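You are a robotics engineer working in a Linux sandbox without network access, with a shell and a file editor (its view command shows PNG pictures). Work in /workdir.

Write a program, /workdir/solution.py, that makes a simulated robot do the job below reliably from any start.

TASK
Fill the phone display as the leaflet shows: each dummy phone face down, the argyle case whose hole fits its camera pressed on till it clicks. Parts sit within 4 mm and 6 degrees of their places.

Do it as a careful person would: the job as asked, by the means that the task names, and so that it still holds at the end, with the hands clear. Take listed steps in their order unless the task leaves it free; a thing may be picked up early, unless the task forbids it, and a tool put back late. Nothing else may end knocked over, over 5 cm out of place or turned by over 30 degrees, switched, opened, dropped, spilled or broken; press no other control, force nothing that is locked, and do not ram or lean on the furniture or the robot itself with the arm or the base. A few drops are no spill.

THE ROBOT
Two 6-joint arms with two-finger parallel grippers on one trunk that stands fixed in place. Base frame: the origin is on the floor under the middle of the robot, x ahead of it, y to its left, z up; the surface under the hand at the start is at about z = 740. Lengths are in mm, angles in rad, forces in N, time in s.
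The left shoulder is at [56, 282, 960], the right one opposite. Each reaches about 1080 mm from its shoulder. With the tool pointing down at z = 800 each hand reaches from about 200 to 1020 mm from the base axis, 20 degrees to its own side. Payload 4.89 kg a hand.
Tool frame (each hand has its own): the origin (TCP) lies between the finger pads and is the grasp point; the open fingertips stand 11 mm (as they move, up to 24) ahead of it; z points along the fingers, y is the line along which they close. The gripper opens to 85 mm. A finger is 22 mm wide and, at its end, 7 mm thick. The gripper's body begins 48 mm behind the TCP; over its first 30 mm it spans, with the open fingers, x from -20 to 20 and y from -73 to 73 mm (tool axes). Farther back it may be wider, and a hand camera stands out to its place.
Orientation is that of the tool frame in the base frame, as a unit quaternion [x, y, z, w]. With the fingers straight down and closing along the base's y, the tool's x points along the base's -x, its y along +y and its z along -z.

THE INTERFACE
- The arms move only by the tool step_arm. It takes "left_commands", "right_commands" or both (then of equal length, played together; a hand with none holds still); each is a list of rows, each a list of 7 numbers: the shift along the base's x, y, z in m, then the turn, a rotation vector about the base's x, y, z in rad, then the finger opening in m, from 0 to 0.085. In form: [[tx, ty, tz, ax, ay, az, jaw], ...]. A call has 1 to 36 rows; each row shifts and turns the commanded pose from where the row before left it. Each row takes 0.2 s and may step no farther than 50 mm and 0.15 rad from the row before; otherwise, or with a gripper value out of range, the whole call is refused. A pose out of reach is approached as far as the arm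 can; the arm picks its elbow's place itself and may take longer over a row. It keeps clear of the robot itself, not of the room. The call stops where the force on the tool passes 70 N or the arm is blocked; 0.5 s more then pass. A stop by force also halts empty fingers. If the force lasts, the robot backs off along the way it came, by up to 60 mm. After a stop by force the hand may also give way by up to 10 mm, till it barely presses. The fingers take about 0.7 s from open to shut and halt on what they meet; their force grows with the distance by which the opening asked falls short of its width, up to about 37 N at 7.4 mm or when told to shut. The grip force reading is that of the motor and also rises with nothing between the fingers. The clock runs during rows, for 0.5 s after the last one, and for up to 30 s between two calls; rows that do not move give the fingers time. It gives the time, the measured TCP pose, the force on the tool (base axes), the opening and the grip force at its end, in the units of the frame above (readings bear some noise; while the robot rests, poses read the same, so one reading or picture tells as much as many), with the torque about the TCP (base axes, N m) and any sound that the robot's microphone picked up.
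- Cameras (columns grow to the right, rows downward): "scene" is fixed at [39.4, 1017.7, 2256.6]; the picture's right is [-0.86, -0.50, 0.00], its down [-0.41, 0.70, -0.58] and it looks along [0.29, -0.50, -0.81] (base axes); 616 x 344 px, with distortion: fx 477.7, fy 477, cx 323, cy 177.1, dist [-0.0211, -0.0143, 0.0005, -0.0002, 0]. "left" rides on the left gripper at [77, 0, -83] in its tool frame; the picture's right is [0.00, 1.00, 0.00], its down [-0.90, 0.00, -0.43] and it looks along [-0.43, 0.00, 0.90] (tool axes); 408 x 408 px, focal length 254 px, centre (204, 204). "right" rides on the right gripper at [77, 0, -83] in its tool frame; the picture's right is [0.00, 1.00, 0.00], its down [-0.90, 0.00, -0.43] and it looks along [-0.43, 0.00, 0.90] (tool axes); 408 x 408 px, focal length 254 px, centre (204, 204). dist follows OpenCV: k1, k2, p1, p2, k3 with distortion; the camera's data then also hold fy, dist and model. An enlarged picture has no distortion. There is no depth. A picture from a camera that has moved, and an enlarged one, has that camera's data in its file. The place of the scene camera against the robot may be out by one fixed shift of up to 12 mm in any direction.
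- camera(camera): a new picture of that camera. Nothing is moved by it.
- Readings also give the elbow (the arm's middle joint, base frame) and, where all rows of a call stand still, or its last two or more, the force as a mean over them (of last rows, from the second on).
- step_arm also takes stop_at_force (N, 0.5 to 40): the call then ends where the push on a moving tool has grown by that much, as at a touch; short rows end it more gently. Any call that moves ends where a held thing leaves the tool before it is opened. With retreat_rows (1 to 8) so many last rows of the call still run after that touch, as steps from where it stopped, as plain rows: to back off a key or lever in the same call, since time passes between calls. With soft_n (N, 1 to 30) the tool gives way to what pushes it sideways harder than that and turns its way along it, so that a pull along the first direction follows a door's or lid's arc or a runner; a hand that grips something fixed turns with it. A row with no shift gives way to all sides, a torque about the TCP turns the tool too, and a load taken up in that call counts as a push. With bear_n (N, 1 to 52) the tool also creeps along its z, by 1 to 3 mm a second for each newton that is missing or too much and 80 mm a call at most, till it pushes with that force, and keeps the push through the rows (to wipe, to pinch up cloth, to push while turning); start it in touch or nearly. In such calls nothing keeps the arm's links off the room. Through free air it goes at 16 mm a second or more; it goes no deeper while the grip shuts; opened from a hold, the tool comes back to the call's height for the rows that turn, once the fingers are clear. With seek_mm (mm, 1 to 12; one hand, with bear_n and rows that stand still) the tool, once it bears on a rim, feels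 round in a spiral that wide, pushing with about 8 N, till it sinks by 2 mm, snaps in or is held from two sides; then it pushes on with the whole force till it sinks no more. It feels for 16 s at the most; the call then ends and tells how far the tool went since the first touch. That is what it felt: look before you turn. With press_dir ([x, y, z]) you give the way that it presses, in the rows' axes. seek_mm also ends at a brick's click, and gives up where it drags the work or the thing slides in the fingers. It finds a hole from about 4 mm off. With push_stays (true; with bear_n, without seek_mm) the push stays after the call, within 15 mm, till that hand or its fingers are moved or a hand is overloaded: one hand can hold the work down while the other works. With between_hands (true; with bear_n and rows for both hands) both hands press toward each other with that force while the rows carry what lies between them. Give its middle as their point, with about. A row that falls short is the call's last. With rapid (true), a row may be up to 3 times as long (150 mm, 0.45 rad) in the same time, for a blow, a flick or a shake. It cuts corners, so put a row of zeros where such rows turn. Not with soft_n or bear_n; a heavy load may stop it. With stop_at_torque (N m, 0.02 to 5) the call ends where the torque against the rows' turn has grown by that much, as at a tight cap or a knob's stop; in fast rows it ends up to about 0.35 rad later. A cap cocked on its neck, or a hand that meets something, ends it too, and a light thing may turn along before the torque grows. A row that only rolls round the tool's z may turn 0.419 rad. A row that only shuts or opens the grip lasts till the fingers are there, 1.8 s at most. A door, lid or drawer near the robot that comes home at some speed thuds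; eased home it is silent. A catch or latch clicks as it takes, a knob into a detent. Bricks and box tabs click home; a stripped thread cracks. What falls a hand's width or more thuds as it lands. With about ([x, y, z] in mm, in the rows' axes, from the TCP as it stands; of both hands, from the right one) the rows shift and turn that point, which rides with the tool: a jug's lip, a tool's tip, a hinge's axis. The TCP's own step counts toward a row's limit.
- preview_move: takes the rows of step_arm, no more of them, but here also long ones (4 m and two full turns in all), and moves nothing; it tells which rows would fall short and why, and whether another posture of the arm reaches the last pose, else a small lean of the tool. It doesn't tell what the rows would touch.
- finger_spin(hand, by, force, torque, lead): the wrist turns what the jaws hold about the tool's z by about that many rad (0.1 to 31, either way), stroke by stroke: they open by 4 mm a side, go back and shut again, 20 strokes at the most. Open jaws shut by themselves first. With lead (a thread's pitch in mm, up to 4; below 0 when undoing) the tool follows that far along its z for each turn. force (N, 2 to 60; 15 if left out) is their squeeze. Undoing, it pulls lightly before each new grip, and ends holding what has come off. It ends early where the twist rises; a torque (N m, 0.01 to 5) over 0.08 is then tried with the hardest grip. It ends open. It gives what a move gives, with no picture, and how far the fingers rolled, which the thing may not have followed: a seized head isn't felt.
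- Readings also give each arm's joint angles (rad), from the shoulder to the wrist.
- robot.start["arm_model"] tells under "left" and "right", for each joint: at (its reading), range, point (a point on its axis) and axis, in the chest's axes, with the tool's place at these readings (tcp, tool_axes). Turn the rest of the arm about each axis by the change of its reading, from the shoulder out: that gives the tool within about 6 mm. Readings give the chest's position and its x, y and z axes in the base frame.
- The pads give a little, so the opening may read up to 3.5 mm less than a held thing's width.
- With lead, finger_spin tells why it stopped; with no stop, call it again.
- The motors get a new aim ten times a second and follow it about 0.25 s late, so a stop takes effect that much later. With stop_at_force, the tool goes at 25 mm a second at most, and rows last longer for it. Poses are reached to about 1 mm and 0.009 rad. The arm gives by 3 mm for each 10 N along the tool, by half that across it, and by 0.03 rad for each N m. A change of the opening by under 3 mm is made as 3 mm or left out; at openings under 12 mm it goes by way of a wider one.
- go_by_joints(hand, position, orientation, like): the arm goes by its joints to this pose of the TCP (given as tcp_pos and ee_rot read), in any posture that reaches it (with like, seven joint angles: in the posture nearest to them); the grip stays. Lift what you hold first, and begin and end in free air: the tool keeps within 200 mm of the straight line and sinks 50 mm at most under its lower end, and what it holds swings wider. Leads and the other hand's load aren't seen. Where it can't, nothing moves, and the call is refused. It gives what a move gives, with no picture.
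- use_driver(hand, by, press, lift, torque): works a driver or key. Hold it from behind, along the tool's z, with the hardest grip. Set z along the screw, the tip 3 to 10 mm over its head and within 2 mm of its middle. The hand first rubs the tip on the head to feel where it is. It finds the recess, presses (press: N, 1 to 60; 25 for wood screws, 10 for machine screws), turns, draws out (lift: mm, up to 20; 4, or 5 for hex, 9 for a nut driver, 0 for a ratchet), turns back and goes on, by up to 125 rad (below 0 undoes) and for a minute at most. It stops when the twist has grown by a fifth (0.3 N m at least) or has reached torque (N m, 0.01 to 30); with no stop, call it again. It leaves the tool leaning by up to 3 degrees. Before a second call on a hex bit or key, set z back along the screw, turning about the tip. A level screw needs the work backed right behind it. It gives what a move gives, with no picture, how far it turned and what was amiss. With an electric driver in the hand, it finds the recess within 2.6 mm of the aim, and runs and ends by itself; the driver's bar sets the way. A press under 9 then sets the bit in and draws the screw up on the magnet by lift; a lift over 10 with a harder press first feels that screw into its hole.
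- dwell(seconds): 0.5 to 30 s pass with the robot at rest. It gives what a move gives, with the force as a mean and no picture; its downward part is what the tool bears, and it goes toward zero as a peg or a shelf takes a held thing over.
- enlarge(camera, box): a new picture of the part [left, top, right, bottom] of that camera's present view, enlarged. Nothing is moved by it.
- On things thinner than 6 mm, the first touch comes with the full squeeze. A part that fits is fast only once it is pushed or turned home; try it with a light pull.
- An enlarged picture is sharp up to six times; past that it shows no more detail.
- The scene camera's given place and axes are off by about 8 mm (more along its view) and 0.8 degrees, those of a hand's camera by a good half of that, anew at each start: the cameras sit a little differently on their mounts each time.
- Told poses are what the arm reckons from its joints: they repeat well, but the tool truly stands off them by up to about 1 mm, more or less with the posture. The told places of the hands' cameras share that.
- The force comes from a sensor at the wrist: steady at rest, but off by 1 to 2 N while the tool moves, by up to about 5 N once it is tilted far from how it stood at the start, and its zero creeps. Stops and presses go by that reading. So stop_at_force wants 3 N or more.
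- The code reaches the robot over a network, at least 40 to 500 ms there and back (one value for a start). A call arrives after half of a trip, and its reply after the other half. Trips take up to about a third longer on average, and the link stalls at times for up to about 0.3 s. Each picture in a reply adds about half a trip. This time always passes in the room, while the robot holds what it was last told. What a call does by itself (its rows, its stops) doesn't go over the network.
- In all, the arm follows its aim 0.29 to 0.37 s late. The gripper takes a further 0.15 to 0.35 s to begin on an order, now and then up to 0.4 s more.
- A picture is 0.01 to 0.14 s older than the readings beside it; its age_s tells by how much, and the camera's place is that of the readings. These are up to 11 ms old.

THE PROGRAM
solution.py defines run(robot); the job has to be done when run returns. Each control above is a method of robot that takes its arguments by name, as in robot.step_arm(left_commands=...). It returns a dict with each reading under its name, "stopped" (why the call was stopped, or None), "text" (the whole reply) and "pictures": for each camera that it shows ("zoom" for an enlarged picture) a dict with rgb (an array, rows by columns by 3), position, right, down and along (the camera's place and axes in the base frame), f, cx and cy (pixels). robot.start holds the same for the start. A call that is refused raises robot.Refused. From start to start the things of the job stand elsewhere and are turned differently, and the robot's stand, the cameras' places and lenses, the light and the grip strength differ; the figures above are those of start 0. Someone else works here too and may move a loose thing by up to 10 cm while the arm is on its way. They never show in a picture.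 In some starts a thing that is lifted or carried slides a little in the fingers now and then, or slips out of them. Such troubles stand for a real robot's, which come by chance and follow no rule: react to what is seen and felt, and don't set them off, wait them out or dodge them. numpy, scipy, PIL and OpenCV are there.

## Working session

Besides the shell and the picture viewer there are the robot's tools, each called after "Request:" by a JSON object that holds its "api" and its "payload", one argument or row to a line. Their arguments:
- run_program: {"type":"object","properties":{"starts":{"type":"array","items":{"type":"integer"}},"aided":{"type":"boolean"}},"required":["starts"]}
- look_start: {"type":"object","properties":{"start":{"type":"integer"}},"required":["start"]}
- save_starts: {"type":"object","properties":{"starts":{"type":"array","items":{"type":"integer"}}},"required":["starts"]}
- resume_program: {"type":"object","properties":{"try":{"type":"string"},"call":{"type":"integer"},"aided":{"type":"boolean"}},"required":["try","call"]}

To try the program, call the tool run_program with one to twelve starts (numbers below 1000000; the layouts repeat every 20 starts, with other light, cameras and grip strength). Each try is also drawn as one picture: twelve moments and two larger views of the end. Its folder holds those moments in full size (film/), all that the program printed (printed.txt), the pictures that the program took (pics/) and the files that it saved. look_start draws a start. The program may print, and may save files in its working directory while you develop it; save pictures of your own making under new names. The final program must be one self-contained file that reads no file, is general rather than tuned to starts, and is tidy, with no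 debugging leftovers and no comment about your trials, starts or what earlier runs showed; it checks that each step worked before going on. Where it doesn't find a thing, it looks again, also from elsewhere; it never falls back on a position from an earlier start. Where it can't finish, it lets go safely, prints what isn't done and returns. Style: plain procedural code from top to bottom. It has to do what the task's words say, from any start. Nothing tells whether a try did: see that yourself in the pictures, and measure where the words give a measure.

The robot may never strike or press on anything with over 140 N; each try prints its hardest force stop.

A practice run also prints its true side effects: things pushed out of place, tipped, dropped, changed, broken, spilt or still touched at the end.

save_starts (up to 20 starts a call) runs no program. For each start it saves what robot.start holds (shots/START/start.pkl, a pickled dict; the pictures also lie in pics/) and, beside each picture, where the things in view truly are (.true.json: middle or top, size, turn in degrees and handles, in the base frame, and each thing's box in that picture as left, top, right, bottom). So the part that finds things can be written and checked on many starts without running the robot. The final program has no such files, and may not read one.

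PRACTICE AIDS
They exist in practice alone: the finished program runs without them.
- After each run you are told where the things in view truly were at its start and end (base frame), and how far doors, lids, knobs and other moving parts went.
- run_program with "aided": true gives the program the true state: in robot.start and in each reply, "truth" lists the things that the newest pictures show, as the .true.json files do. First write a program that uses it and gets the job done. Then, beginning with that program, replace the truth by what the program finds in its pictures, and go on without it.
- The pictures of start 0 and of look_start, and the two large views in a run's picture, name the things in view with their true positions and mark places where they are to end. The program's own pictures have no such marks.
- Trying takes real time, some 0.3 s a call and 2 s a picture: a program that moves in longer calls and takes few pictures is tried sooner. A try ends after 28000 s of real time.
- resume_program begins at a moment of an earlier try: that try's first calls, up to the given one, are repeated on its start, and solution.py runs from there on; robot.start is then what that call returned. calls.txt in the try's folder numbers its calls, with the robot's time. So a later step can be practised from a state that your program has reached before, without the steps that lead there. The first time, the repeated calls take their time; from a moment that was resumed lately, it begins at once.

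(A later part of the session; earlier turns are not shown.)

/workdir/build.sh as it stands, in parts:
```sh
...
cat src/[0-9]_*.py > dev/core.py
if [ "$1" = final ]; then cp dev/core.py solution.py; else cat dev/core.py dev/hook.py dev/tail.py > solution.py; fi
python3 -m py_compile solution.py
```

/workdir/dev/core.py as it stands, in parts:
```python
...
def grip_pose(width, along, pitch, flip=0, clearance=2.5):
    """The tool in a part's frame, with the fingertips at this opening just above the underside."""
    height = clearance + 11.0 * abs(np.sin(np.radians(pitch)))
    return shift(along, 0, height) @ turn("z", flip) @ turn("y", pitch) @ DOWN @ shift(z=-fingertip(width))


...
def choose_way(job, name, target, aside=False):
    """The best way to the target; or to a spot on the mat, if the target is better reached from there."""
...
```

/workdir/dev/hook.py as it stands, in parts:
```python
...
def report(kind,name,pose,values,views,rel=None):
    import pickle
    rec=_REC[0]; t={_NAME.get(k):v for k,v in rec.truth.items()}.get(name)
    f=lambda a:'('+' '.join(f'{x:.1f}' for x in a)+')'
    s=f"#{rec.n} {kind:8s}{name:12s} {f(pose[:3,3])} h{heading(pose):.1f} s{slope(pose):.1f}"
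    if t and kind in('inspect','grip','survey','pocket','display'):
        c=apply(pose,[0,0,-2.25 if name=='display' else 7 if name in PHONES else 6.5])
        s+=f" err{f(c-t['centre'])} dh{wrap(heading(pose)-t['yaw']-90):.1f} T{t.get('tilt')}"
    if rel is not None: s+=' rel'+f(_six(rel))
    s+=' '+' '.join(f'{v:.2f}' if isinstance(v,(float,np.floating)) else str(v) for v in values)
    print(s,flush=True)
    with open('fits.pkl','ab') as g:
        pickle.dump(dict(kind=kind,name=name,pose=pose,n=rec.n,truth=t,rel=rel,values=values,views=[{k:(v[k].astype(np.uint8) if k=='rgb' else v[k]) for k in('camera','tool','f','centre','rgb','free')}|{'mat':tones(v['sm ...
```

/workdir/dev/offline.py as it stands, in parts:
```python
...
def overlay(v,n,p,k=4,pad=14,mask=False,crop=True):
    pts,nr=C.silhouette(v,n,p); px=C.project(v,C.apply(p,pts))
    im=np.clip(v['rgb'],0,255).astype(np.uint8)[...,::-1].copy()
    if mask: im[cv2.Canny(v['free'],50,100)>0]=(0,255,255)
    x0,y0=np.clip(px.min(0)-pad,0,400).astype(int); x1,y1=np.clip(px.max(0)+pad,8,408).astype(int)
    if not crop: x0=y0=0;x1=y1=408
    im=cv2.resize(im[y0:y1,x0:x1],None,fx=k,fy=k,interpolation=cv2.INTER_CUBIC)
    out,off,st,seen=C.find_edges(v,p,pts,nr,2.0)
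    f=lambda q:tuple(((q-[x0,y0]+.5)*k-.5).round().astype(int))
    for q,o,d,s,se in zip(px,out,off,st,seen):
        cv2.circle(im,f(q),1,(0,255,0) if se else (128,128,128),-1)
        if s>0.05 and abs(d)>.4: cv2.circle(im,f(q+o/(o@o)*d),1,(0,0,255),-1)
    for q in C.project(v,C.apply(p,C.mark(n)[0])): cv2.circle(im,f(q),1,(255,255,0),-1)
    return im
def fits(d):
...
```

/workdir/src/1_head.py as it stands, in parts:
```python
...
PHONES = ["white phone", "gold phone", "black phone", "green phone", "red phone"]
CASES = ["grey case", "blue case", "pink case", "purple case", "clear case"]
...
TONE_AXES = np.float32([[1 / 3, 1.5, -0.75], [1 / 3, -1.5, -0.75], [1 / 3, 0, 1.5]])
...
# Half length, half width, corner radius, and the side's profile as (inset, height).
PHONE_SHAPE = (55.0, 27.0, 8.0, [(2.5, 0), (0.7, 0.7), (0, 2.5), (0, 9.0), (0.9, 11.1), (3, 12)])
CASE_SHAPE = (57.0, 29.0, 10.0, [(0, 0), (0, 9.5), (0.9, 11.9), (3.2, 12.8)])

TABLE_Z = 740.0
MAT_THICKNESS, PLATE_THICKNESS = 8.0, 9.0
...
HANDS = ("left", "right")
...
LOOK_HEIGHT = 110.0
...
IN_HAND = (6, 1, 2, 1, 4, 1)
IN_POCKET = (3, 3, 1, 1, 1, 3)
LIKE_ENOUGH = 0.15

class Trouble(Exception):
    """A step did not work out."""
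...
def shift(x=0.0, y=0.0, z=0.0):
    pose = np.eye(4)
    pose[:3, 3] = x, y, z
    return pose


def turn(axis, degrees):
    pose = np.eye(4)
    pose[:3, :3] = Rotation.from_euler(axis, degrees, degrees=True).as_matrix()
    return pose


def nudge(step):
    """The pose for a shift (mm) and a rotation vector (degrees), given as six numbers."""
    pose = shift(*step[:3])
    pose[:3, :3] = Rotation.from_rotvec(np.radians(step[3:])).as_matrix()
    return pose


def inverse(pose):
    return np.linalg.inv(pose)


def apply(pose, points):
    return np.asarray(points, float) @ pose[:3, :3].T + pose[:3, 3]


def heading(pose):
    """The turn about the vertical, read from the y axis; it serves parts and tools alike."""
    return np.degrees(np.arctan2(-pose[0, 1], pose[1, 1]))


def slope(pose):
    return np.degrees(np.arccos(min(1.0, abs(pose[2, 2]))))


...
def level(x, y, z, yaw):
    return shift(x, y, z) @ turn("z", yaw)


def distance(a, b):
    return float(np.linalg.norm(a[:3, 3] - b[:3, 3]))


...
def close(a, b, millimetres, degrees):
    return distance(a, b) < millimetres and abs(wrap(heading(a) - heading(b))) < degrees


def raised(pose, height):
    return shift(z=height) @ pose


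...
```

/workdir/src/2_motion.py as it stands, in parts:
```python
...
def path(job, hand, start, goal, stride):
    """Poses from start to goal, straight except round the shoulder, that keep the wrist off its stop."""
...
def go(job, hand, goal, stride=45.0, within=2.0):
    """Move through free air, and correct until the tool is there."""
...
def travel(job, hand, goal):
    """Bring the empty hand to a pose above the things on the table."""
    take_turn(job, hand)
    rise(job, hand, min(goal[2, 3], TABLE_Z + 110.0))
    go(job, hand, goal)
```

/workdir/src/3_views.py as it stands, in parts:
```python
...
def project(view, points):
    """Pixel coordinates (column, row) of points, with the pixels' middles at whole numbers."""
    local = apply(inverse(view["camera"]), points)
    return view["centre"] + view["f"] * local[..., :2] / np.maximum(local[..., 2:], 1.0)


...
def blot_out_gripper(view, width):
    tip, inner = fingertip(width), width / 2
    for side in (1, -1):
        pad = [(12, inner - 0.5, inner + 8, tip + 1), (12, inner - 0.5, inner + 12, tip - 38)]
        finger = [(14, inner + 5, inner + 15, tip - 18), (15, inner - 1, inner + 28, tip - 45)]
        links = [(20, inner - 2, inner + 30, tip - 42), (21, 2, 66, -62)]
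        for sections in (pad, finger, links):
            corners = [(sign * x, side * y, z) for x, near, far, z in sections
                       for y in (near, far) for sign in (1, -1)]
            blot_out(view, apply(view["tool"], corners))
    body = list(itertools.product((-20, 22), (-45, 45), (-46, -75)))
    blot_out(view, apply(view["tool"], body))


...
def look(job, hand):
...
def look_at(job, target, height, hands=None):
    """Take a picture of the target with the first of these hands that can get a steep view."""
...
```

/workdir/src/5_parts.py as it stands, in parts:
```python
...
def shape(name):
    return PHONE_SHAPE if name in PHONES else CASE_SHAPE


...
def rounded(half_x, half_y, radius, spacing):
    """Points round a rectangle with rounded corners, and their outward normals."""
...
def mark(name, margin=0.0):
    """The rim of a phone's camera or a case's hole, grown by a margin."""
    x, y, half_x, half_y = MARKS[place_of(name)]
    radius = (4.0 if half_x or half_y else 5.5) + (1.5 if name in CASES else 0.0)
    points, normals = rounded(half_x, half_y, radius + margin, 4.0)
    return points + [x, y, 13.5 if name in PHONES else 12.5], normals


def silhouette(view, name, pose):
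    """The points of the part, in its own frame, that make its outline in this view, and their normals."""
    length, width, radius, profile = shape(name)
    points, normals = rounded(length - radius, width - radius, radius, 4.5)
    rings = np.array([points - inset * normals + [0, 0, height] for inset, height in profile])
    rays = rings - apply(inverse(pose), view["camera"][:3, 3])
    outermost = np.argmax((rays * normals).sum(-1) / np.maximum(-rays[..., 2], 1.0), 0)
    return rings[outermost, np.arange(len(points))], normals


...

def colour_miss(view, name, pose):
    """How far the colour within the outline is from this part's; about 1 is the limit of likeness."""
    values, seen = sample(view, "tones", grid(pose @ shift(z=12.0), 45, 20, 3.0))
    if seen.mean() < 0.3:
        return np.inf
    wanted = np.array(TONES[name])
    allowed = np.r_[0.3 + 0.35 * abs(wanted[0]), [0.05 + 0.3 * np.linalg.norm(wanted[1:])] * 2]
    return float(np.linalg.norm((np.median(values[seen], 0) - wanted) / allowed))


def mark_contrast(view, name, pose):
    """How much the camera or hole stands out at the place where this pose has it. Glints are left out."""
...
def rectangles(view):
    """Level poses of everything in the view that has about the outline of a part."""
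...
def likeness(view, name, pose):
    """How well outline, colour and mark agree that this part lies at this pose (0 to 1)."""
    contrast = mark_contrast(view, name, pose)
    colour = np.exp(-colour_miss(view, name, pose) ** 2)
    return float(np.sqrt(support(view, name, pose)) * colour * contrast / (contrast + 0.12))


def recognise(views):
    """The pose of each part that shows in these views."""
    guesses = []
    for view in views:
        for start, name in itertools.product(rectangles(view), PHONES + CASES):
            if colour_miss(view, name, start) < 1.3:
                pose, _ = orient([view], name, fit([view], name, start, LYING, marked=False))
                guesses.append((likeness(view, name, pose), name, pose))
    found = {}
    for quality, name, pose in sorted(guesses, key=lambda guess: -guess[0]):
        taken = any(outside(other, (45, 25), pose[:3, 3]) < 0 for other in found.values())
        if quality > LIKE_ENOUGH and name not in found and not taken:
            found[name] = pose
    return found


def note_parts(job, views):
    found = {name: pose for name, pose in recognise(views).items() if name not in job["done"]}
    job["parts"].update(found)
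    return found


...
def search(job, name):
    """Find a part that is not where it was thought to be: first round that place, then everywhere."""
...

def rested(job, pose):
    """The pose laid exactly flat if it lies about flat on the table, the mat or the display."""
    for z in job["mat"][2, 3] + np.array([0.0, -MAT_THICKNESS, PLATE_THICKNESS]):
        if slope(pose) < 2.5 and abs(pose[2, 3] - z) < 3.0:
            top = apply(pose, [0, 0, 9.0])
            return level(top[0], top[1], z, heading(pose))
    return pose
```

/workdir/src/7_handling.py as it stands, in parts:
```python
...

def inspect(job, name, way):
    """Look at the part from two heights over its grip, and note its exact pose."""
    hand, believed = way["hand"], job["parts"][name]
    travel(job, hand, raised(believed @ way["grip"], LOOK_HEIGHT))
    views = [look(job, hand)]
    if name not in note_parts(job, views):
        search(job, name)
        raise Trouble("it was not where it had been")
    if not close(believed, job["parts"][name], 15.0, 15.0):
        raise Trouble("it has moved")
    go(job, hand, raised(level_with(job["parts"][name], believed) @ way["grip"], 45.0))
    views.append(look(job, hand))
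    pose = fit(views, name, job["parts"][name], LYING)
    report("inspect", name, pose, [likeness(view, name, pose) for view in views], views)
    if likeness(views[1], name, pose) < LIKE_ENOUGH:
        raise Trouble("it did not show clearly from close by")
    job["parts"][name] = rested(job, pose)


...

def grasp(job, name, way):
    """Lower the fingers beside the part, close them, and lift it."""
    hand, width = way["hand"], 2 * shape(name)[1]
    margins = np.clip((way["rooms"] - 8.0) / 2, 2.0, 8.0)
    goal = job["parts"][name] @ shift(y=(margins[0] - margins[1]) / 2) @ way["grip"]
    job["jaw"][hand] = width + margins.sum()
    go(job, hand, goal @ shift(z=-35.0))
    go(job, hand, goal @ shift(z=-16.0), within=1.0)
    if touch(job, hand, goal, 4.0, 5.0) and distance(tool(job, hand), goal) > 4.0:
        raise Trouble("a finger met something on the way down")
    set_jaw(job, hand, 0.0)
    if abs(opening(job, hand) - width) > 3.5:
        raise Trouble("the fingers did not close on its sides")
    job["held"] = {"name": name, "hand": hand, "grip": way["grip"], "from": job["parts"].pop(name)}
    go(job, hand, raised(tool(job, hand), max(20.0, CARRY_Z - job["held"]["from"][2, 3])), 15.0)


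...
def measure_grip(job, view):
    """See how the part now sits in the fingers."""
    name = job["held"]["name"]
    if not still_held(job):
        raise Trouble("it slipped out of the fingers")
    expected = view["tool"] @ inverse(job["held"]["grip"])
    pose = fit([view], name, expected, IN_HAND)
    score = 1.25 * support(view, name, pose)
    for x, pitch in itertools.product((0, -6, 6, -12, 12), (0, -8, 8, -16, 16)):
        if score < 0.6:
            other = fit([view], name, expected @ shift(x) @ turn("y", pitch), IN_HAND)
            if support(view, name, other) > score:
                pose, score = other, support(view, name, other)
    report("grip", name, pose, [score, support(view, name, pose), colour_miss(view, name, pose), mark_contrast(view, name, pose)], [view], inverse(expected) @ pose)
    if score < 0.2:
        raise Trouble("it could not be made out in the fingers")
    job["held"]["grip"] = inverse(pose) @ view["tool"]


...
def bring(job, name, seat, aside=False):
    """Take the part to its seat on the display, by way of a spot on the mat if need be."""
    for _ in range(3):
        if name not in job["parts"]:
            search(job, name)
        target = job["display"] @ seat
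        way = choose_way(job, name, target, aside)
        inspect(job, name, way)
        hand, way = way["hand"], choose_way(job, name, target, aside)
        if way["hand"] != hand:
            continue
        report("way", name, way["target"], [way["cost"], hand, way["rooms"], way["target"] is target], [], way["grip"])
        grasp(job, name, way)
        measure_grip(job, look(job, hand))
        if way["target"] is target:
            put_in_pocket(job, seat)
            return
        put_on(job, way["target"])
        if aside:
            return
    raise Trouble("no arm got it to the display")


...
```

View /tmp/m.png

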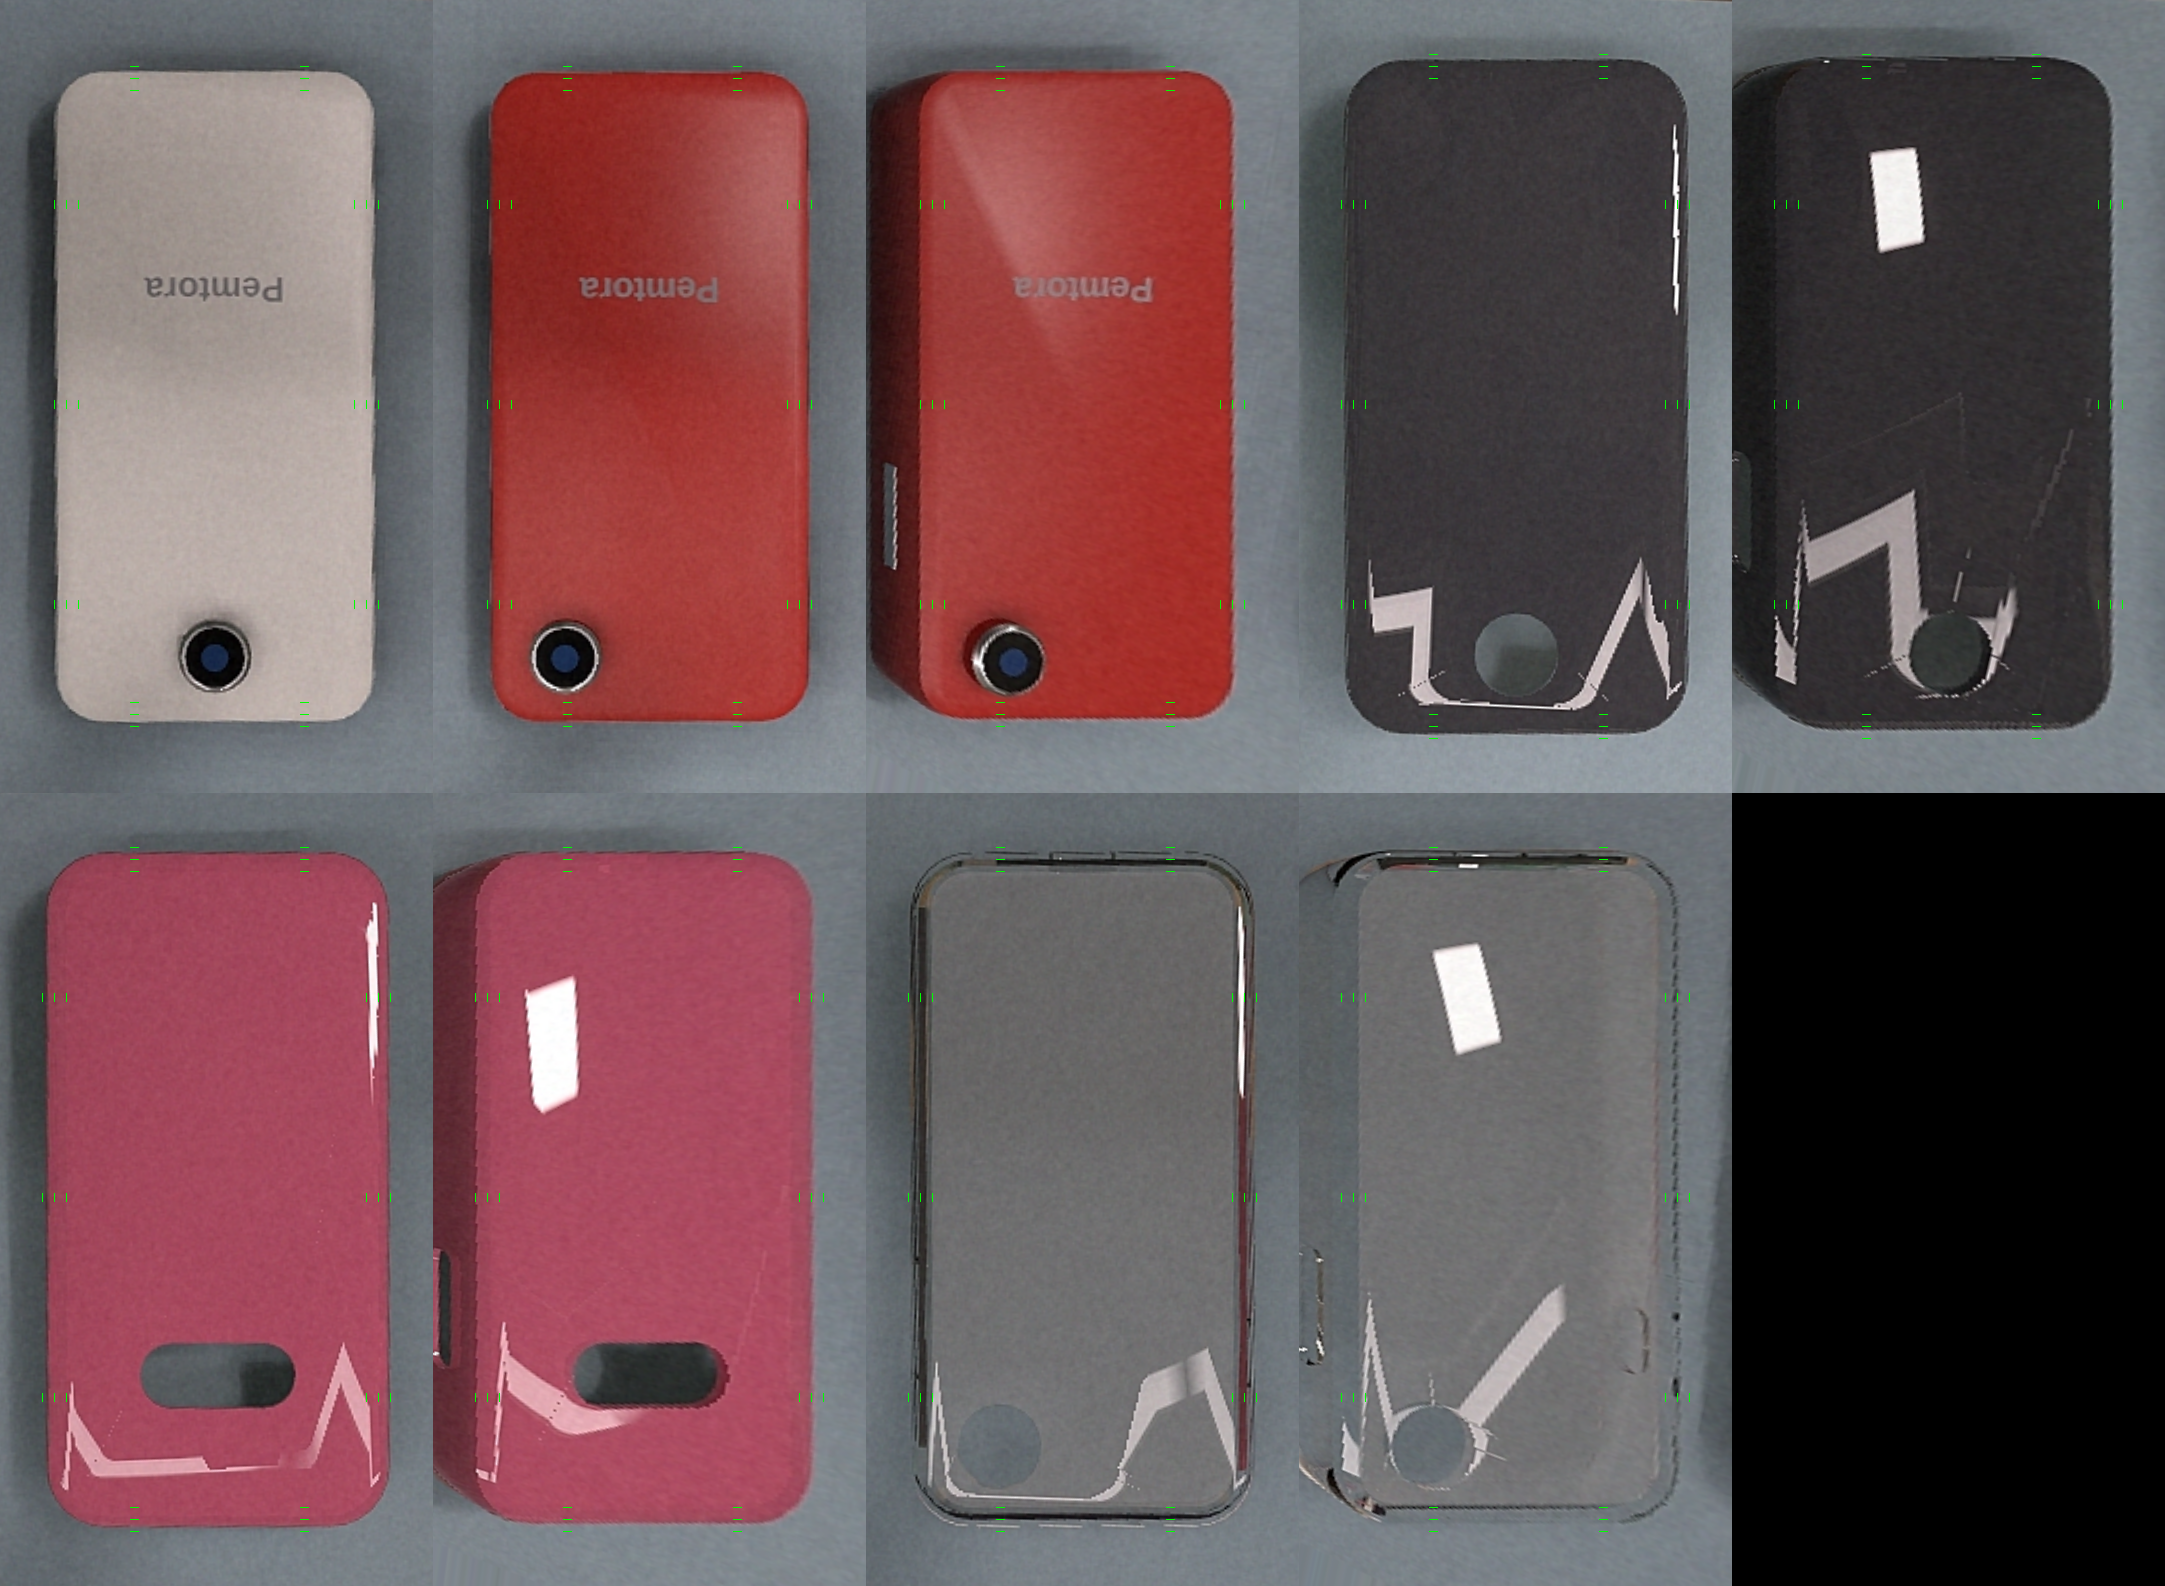

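```bash
cd /workdir; python3 - <<'E'
s=open('src/1_head.py').read()
a=s.index('PHONE_SHAPE ='); b=s.index('TABLE_Z =')
s=s[:a]+'''PHONE_SHAPE = (55.0, 27.0, 8.0, [(1.6, 0.3), (0.6, 2.0), (0.0, 5.0), (0.15, 9.5), (0.9, 12.0)])
CASE_SHAPE = (57.0, 29.0, 10.0, [(0.2, 0.3), (0.0, 2.0), (0.1, 11.0), (0.9, 12.8)])
CLEAR_PANEL = (3.6, 12.3)

'''+s[b:]
a=s.index('LYING ='); b=s.index('LIKE_ENOUGH')
s=s[:a]+'''FLAT = (5, 5, 0.7, 0.3, 0.3, 5)
LYING = (5, 5, 4, 4, 4, 5)
UNMOVED = (1.5, 1, 0.5, 0.5, 0.5, 1)
SLIPPED = (6, 1, 3, 1, 5, 1)
'''+s[b:]
open('src/1_head.py','w').write(s)

s=open('src/3_views.py').read()
s=s.replace('(21, 2, 66, -62)]','(20, inner - 15, 66, -55)]').replace('(-20, 22), (-45, 45), (-46, -75)','(-20, 20), (-45, 45), (-55, -75)')
open('src/3_views.py','w').write(s)

s=open('src/5_parts.py').read()
a=s.index('def silhouette('); b=s.index('def colour_miss')
s=s[:a]+'''def probes(view, name, pose, marked=True):
    """Where the part shows edges in this view: its outline, the rim of its top face, and its mark.

    Each row holds a point and its outward normal in the part's frame; how much a fall in brightness,
    a rise in brightness and a change of colour count there; and the side (0 to 3) or the mark (4).
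    """
    length, width, radius, profile = shape(name)
    points, normals = rounded(length - radius, width - radius, radius, 4.5)
    sides = np.round(np.arctan2(normals[:, 1], normals[:, 0] * 1.01) / (np.pi / 2)) % 4
    rings = np.array([points - inset * normals + [0, 0, height] for inset, height in profile])
    eye = apply(inverse(pose), view["camera"][:3, 3])
    leans = ((rings - eye) * normals).sum(-1) / np.maximum(eye[2] - rings[..., 2], 1.0)
    outline = rings[leans.argmax(0), np.arange(len(points))]
    table = np.c_[outline, normals, np.ones((len(points), 3)), sides]
    if name in PHONES:
        wall = (leans.max(0) - leans[-1]) * view["f"] > 2.0
        crease = np.c_[rings[-1], normals, np.tile([1, 0, 0], (len(points), 1)), sides]
        table[wall, 6] = 0.0
        table = np.vstack([table, crease[wall]])
    if name == "clear case":
        panel = points - CLEAR_PANEL[0] * normals + [0, 0, CLEAR_PANEL[1]]
        table = np.vstack([table, np.c_[panel, table[:, 3:]]])
    if marked:
        points, normals = mark(name)
        table = np.vstack([table, np.c_[points, normals, np.tile([1, 1, 1, 4], (len(points), 1))]])
    return table


def find_edges(view, pose, table, reach):
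    """Look across each probe for the nearest strong edge, up to about reach mm away.

    Gives the probes' normals in the picture (pixels per mm), the edges' offsets (mm) and strengths
    (0 to 1), and which probes are in view.
    """
    points, normals, weights = table[:, :3], table[:, 3:6], table[:, 6:9]
    pixels = project(view, apply(pose, points))
    along = project(view, apply(pose, points + np.cross([0, 0, 1], normals))) - pixels
    outward = project(view, apply(pose, points + normals)) - pixels
    along /= np.linalg.norm(along, axis=1, keepdims=True) + 1e-9
    outward -= along * (outward * along).sum(1, keepdims=True)
    scale = np.linalg.norm(outward, axis=1, keepdims=True) + 1e-9
    half = int(2 * reach * min(np.median(scale), 4.0)) + 4
    steps = np.arange(-half, half + 1) / 2
    lines = (pixels[:, None] + steps[:, None] * (outward / scale)[:, None]).astype(np.float32)
    seen = cv2.remap(view["free"], lines, None, cv2.INTER_NEAREST).all(1)
    profiles = sum(cv2.remap(view["smooth"], lines + np.float32(k * along[:, None]), None, cv2.INTER_LINEAR)
                   for k in (-2, -1, 0, 1, 2)) / 5
    profiles = profiles / (profiles.mean(1, keepdims=True) + 20.0) @ TONE_AXES
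    change = profiles[:, 4:] - profiles[:, :-4]
    kinds = [np.minimum(change[..., 0], 0), np.maximum(change[..., 0], 0), np.linalg.norm(change[..., 1:], axis=-1)]
    change = np.linalg.norm(np.stack(kinds, -1) * weights[:, None], axis=-1)
    before, middle, after = change[:, :-2], change[:, 1:-1], change[:, 2:]
    peaks = middle * (middle > before) * (middle >= after) * seen[:, None]
    offsets = (steps[3:-3] + 0.25 * (before - after) / np.minimum(before - 2 * middle + after, -1e-6)) / scale
    best = (np.arange(len(points)), np.argmax(np.sqrt(peaks) / (1 + (offsets / reach) ** 2), 1))
    return outward, np.where(peaks[best] > 0, offsets[best], 0.0), peaks[best] / (peaks[best] + 0.15), seen


def fit(views, name, start, spread, reaches=(4.0, 2.5, 1.5, 1.0), marked=True):
    """Move the part onto the edges in these views; spread tells how far it may shift and turn."""
    step, stiffness = np.zeros(6), np.diag(1.0 / np.square(spread))
    for reach in reaches:
        pose = start @ nudge(step)
        trials = [start @ nudge(step + small) for small in 0.1 * np.eye(6)]
        slopes, offsets, weights = [], [], []
        for view in views:
            table = probes(view, name, pose, marked)
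            outward, offset, strength, _ = find_edges(view, pose, table, reach)
            pixels = [project(view, apply(trial, table[:, :3])) for trial in [pose] + trials]
            squares = (outward ** 2).sum(1) + 1e-9
            slopes.append((((pixels[1:] - pixels[0]) * outward).sum(-1) / squares).T / 0.1)
            offsets.append(offset)
            weights.append(strength * squares)
        slopes, offsets, weights = np.vstack(slopes), np.concatenate(offsets), np.concatenate(weights)
        change = np.zeros(6)
        for tolerance in (reach, reach / 2, reach / 3, reach / 3):
            weighted = slopes.T * weights / (1 + ((slopes @ change - offsets) / tolerance) ** 2)
            change = np.linalg.solve(weighted @ slopes + stiffness, weighted @ offsets - stiffness @ step)
        step += change
    return start @ nudge(step)


def clarity(view, name, pose, slack=1.0):
    """How clearly the four sides and the mark show where this pose has them (0 to 1 each)."""
    table = probes(view, name, pose)
    reach = slack * (0.3 + 0.7 * distance(view["camera"], pose) / view["f"])
    _, offsets, strengths, seen = find_edges(view, pose, table, reach)
    strengths = strengths / (1 + (offsets / reach) ** 4)
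    groups = [seen & (table[:, 9] == group) for group in range(5)]
    return np.array([strengths[group].sum() / max(group.sum(), 6) for group in groups])


def agreement(views, name, pose):
    return float(np.mean([clarity(view, name, pose) for view in views]))


def support(view, name, pose):
    """How clearly both the ends and the long sides show, with some slack."""
    front, left, back, right, _ = clarity(view, name, pose, 1.8)
    return min(front + back, left + right) / 2


'''+s[b:]
s=s.replace('''def recognise(views):
    """The pose of each part that shows in these views."""
    guesses = []
    for view in views:
        for start, name in itertools.product(rectangles(view), PHONES + CASES):
''','''def recognise(views, believed):
    """The pose of each part that shows in these views."""
    guesses = []
    for view in views:
        for name, start in [*believed.items(), *itertools.product(PHONES + CASES, rectangles(view))]:
''').replace('recognise(views).items()','recognise(views, job["parts"]).items()')
a=s.index('def rested(')
s=s[:a]+'''def locate(job, views, name, guess):
    """The exact pose from several views: flat on the mat, table or display, or leaning on something."""
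    x, y, z = apply(guess, [0, 0, 12.0])
    mat_z = job["display"][2, 3] - PLATE_THICKNESS
    starts = [(level(x, y, mat_z + step, heading(guess)), FLAT, 1.06)
              for step in (0.0, -MAT_THICKNESS, PLATE_THICKNESS)] + [(guess, LYING, 1.0)]
    for height, lean in itertools.product((mat_z + 10, mat_z + 20), ((7, 0), (-7, 0), (0, 6), (0, -6))):
        starts.append((level(x, y, height, heading(guess)) @ turn("xy", lean) @ shift(z=-12.0), LYING, 1.0))
    poses = [fit(views, name, start, spread) for start, spread, _ in starts]
    scores = [agreement(views, name, pose) * favour for pose, (_, _, favour) in zip(poses, starts)]
    return poses[int(np.argmax(scores))]
'''
open('src/5_parts.py','w').write(s)

s=open('src/7_handling.py').read()
a=s.index('def inspect('); b=s.index('def grasp(')
s=s[:a]+'''def inspect(job, name, hand):
    """Look at the part from above and from both sides, and note its exact pose."""
    believed = job["parts"][name]
    views = [look_at(job, apply(believed, [0, 0, 12.0]), 190.0, [hand, *HANDS])]
    if name not in note_parts(job, views):
        search(job, name)
        raise Trouble("it was not where it had been")
    guess = job["parts"][name]
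    for side in (70.0, -70.0):
        views.append(look_at(job, apply(guess, [0, 0, 12.0]) + [0, side, 0], 190.0, [hand, *HANDS]))
    job["parts"][name] = locate(job, views, name, guess)
    report("inspect", name, job["parts"][name], [likeness(view, name, job["parts"][name]) for view in views], views, inverse(job["parts"][name]) @ guess)
    return views


def confirm(job, name, way, views):
    """Come close over the grip and make sure that the part still lies there."""
    hand, pose = way["hand"], job["parts"][name]
    travel(job, hand, raised(pose @ way["grip"], LOOK_HEIGHT))
    go(job, hand, raised(pose @ way["grip"], 45.0))
    view = look(job, hand)
    seen = fit([view], name, pose, FLAT, (2.5, 1.5, 1.0))
    report("confirm", name, seen, [likeness(view, name, seen), support(view, name, seen), colour_miss(view, name, seen), mark_contrast(view, name, seen)], [view], inverse(pose) @ seen)
    if likeness(view, name, seen) < LIKE_ENOUGH or not close(seen, pose, 3.5, 3.0):
        raise Trouble("it does not lie as it did")


'''+s[b:]
a=s.index('    pose = fit([view], name, expected, IN_HAND)'); b=s.index('    job["held"]["grip"] = inverse(pose) @ view["tool"]')
s=s[:a]+'''    pose = fit([view], name, expected, UNMOVED, (1.5, 1.0, 1.0))
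    best = 1.15 * agreement([view], name, pose) + 0.03
    first = best
    for x, z, pitch in itertools.product((0, -5, 5, -11, 11), (0, -4), (0, -7, 7)):
        other = fit([view], name, expected @ shift(x, 0, z) @ turn("y", pitch), SLIPPED)
        if agreement([view], name, other) > best:
            pose, best = other, agreement([view], name, other)
    report("grip", name, pose, [first, best, support(view, name, pose), clarity(view, name, pose).round(2)], [view], inverse(expected) @ pose)
    if support(view, name, pose) < 0.15:
        raise Trouble("it could not be made out in the fingers")
'''+s[b:]
a=s.index('        way = choose_way(job, name, target, aside)\n'); b=s.index('        report("way"')
s=s[:a]+'''        views = inspect(job, name, choose_way(job, name, target, aside)["hand"])
        way = choose_way(job, name, target, aside)
        confirm(job, name, way, views)
'''+s[b:]
s=s.replace('measure_grip(job, look(job, hand))','measure_grip(job, look(job, way["hand"]))').replace('IN_POCKET','FLAT')
open('src/7_handling.py','w').write(s)
s=open('dev/offline.py').read()
s=s.replace("pts,nr=C.silhouette(v,n,p); px=C.project(v,C.apply(p,pts))","tb=C.probes(v,n,p); px=C.project(v,C.apply(p,tb[:,:3]))").replace("C.find_edges(v,p,pts,nr,2.0)","C.find_edges(v,p,tb,2.0)").replace("f(q+o/(o@o)*d)","f(q+o*d)").replace("    for q in C.project(v,C.apply(p,C.mark(n)[0])): cv2.circle(im,f(q),1,(255,255,0),-1)\n","")
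open('dev/offline.py','w').write(s)
s=open('dev/hook.py').read()
s=s.replace("'inspect','grip'","'inspect','confirm','grip'")
open('dev/hook.py','w').write(s)
E
./build.sh; python3 - <<'E'
import sys,time; sys.path.insert(0,'/workdir/dev')
from offline import *
job={'display':C.shift(z=757.3)}
for r in fits('runs/012_start9'):
    n=r['name']; t=r['truth']
    if r['kind']=='inspect':
        t0=time.time(); p=C.locate(job,r['views'],n,r['pose']); print(n,(C.apply(p,[0,0,7])-t['centre']).round(1),round(C.slope(p),1),t.get('tilt'),time.time()-t0)
    if r['kind']=='grip':
        v=r['views'][0]; e=v['tool']@C.inverse(C.grip_pose(54,0,0))
        for dx in (-3,-1,1,3):
            p=C.fit([v],n,e@C.shift(dx),C.SLIPPED); q=C.inverse(e)@p; print('grip',dx,q[:3,3].round(1),round(C.slope(q),1),C.clarity(v,n,p).round(2))
E
```

```text
white phone [-0.5 -0.5 -0.5] 0.0 0 0.25040364265441895
grip -3 [-2.5 -0.5 -0.7] 0.7 [0.18 0.58 0.52 0.56 0.67]
grip -1 [-2.5 -0.5 -0.7] 0.7 [0.18 0.58 0.52 0.56 0.67]
grip 1 [-2.5 -0.5 -0.8] 0.6 [0.21 0.59 0.52 0.56 0.67]
grip 3 [ 0.  -0.5 -1.3] 0.7 [0.17 0.58 0.17 0.55 0.66]
grip -3 [-2.6 -0.5 -1.8] 0.4 [0.74 0.48 0.48 0.44 0.36]
grip -1 [-2.6 -0.5 -1.8] 0.4 [0.74 0.48 0.48 0.45 0.36]
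grip 1 [-2.1 -0.5 -0.9] 1.7 [0.01 0.38 0.48 0.38 0.48]
grip 3 [ 5.  -0.5 -0.5] 2.0 [0.   0.33 0.05 0.36 0.28]
grip -3 [-2.2 -0.6 -1.5] 0.4 [0.83 0.57 0.45 0.59 0.32]
grip -1 [-1.8 -0.5 -0.6] 1.2 [0.67 0.51 0.51 0.56 0.5 ]
grip 1 [-1.8 -0.5 -0.6] 1.2 [0.67 0.51 0.51 0.56 0.5 ]
grip 3 [ 0.2 -0.6 -1. ] 0.1 [0.63 0.53 0.14 0.59 0.53]
gold phone [-0.1 -0.8 -0.7] 10.0 11 0.22972774505615234
gold phone [ 0.1  0.  -0.2] 0.0 0 0.2328500747680664
```

Request:
{"api": "run_program", "payload": {
  "starts": [9],
  "aided": true
}}

```text
start 9: the program crashed; ended at 112 s after 52 calls; force stops 0; side effects: none; picture: runs/013_start9/film.png
truly, at the start (base frame, mm): white dummy phone middle [403.0, 247.0, 755.0], turned -87.0 degrees; gold dummy phone middle [313.0, 539.0, 752.0], turned 179.0 degrees; black dummy phone middle [403.0, 161.0, 755.0], turned -92.0 degrees; green dummy phone middle [403.0, 419.0, 755.0], turned -93.0 degrees; red dummy phone middle [403.0, 333.0, 755.0], turned -89.0 degrees; small grey argyle case middle [403.0, -103.0, 754.0], turned -87.0 degrees; small blue argyle case middle [382.0, -310.0, 754.0], turned 165.0 degrees; small pink argyle case middle [403.0, 69.0, 754.0], turned -92.0 degrees; small purple argyle case middle [403.0, -189.0, 754.0], turned -91.0 degrees; small clear argyle case middle [403.0, -17.0, 754.0], turned -88.0 degrees; leaflet middle [790.0, 115.0, 873.0], turned -90.0 degrees; phone display middle [573.0, 115.0, 755.0], turned -90.0 degrees; phone work mat middle [495.0, 115.0, 744.0], turned -90.0 degrees; purple t-shirt middle [818.0, -468.0, 784.0], its own corners (two of the hem, then the upper outer ends) [[912.0, -460.0, 743.0], [808.0, -487.0, 742.0], [899.0, -339.0, 752.0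], [887.0, -527.0, 741.0]], the middle of its top edge [708.0, -436.0, 744.0], 12% lying open
truly, at the end (base frame, mm): white dummy phone middle [403.0, 247.0, 755.0], turned -87.0 degrees; gold dummy phone middle [313.0, 539.0, 752.0], turned 179.0 degrees; black dummy phone middle [403.0, 161.0, 755.0], turned -92.0 degrees; green dummy phone middle [403.0, 419.0, 755.0], turned -93.0 degrees; red dummy phone middle [403.0, 333.0, 755.0], turned -89.0 degrees; small grey argyle case middle [403.0, -103.0, 754.0], turned -87.0 degrees; small blue argyle case middle [382.0, -310.0, 754.0], turned 165.0 degrees; small pink argyle case middle [403.0, 69.0, 754.0], turned -92.0 degrees; small purple argyle case middle [403.0, -189.0, 754.0], turned -91.0 degrees; small clear argyle case middle [403.0, -17.0, 754.0], turned -88.0 degrees; phone work mat middle [495.0, 115.0, 744.0], turned -90.0 degrees; phone display middle [573.0, 115.0, 755.0], turned -90.0 degrees; leaflet middle [790.0, 115.0, 873.0], turned -90.0 degrees
CAL left [ 0.52 -2.08 -5.    0.17  0.14 -0.16] [572.27 114.33 757.43] -0.10774741786643897
CAL right [ 4.86 -4.99  0.07 -0.33  0.4  -0.11] [571.39 114.73 758.01] 0.2646152081133217
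#40 survey  blue case    (381.0 -310.0 745.8) h-105.3 s1.5 err(-1.0 -0.2 -1.7) dh-0.3 T0 
#40 survey  red phone    (402.3 332.4 747.2) h0.8 s1.0 err(-0.7 -0.5 -0.8) dh-0.2 T0 
#40 survey  pink case    (402.7 69.0 749.2) h-2.0 s1.1 err(-0.3 0.2 1.7) dh0.0 T0 
#40 survey  white phone  (402.4 246.4 746.1) h3.0 s0.3 err(-0.6 -0.6 -1.9) dh-0.0 T0 
#40 survey  green phone  (402.7 419.0 750.0) h-3.3 s1.6 err(-0.3 0.2 2.0) dh-0.3 T0 
#40 survey  purple case  (400.1 -187.9 744.3) h-0.8 s1.9 err(-3.1 1.2 -3.2) dh0.2 T0 
#40 survey  black phone  (402.7 160.8 749.0) h-2.3 s1.2 err(-0.3 -0.1 1.0) dh-0.3 T0 
#40 survey  gold phone   (313.4 539.0 744.3) h-90.8 s7.6 err(-0.5 0.0 -0.8) dh0.2 T11 
#40 survey  grey case    (402.6 -102.5 749.0) h3.1 s0.4 err(-0.3 0.5 1.5) dh0.1 T0 
#40 survey  clear case   (402.2 -17.1 749.2) h2.4 s0.5 err(-0.8 -0.1 1.7) dh0.4 T0 
#48 inspect white phone  (402.6 246.4 747.4) h2.9 s0.0 err(-0.4 -0.6 -0.6) dh-0.1 T0 rel(0.0 0.0 0.1 0.4 -0.1 0.0) 0.74 0.56 0.73
#52 confirm white phone  (402.4 246.5 747.6) h2.9 s0.0 err(-0.6 -0.5 -0.4) dh-0.1 T0 rel(-0.2 0.1 0.2 -0.0 -0.0 -0.0) 0.54 0.64 0.54 1.13
Traceback (most recent call last):
  File "solution.py", line 1185, in run
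    _run(r)
    ~~~~^^^
  File "solution.py", line 1135, in run
    persist(job, seat_phone, name)
    ~~~~~~~^^^^^^^^^^^^^^^^^^^^^^^
  File "solution.py", line 1120, in persist
    step(job, name)
    ~~~~^^^^^^^^^^^
  File "solution.py", line 1093, in seat_phone
    bring(job, name, seat)
    ~~~~~^^^^^^^^^^^^^^^^^
  File "solution.py", line 1014, in bring
    report("way", name, way["target"], [way["cost"], hand, way["rooms"], way["target"] is target], [], way["grip"])
                                                     ^^^^
NameError: name 'hand' is not defined
```

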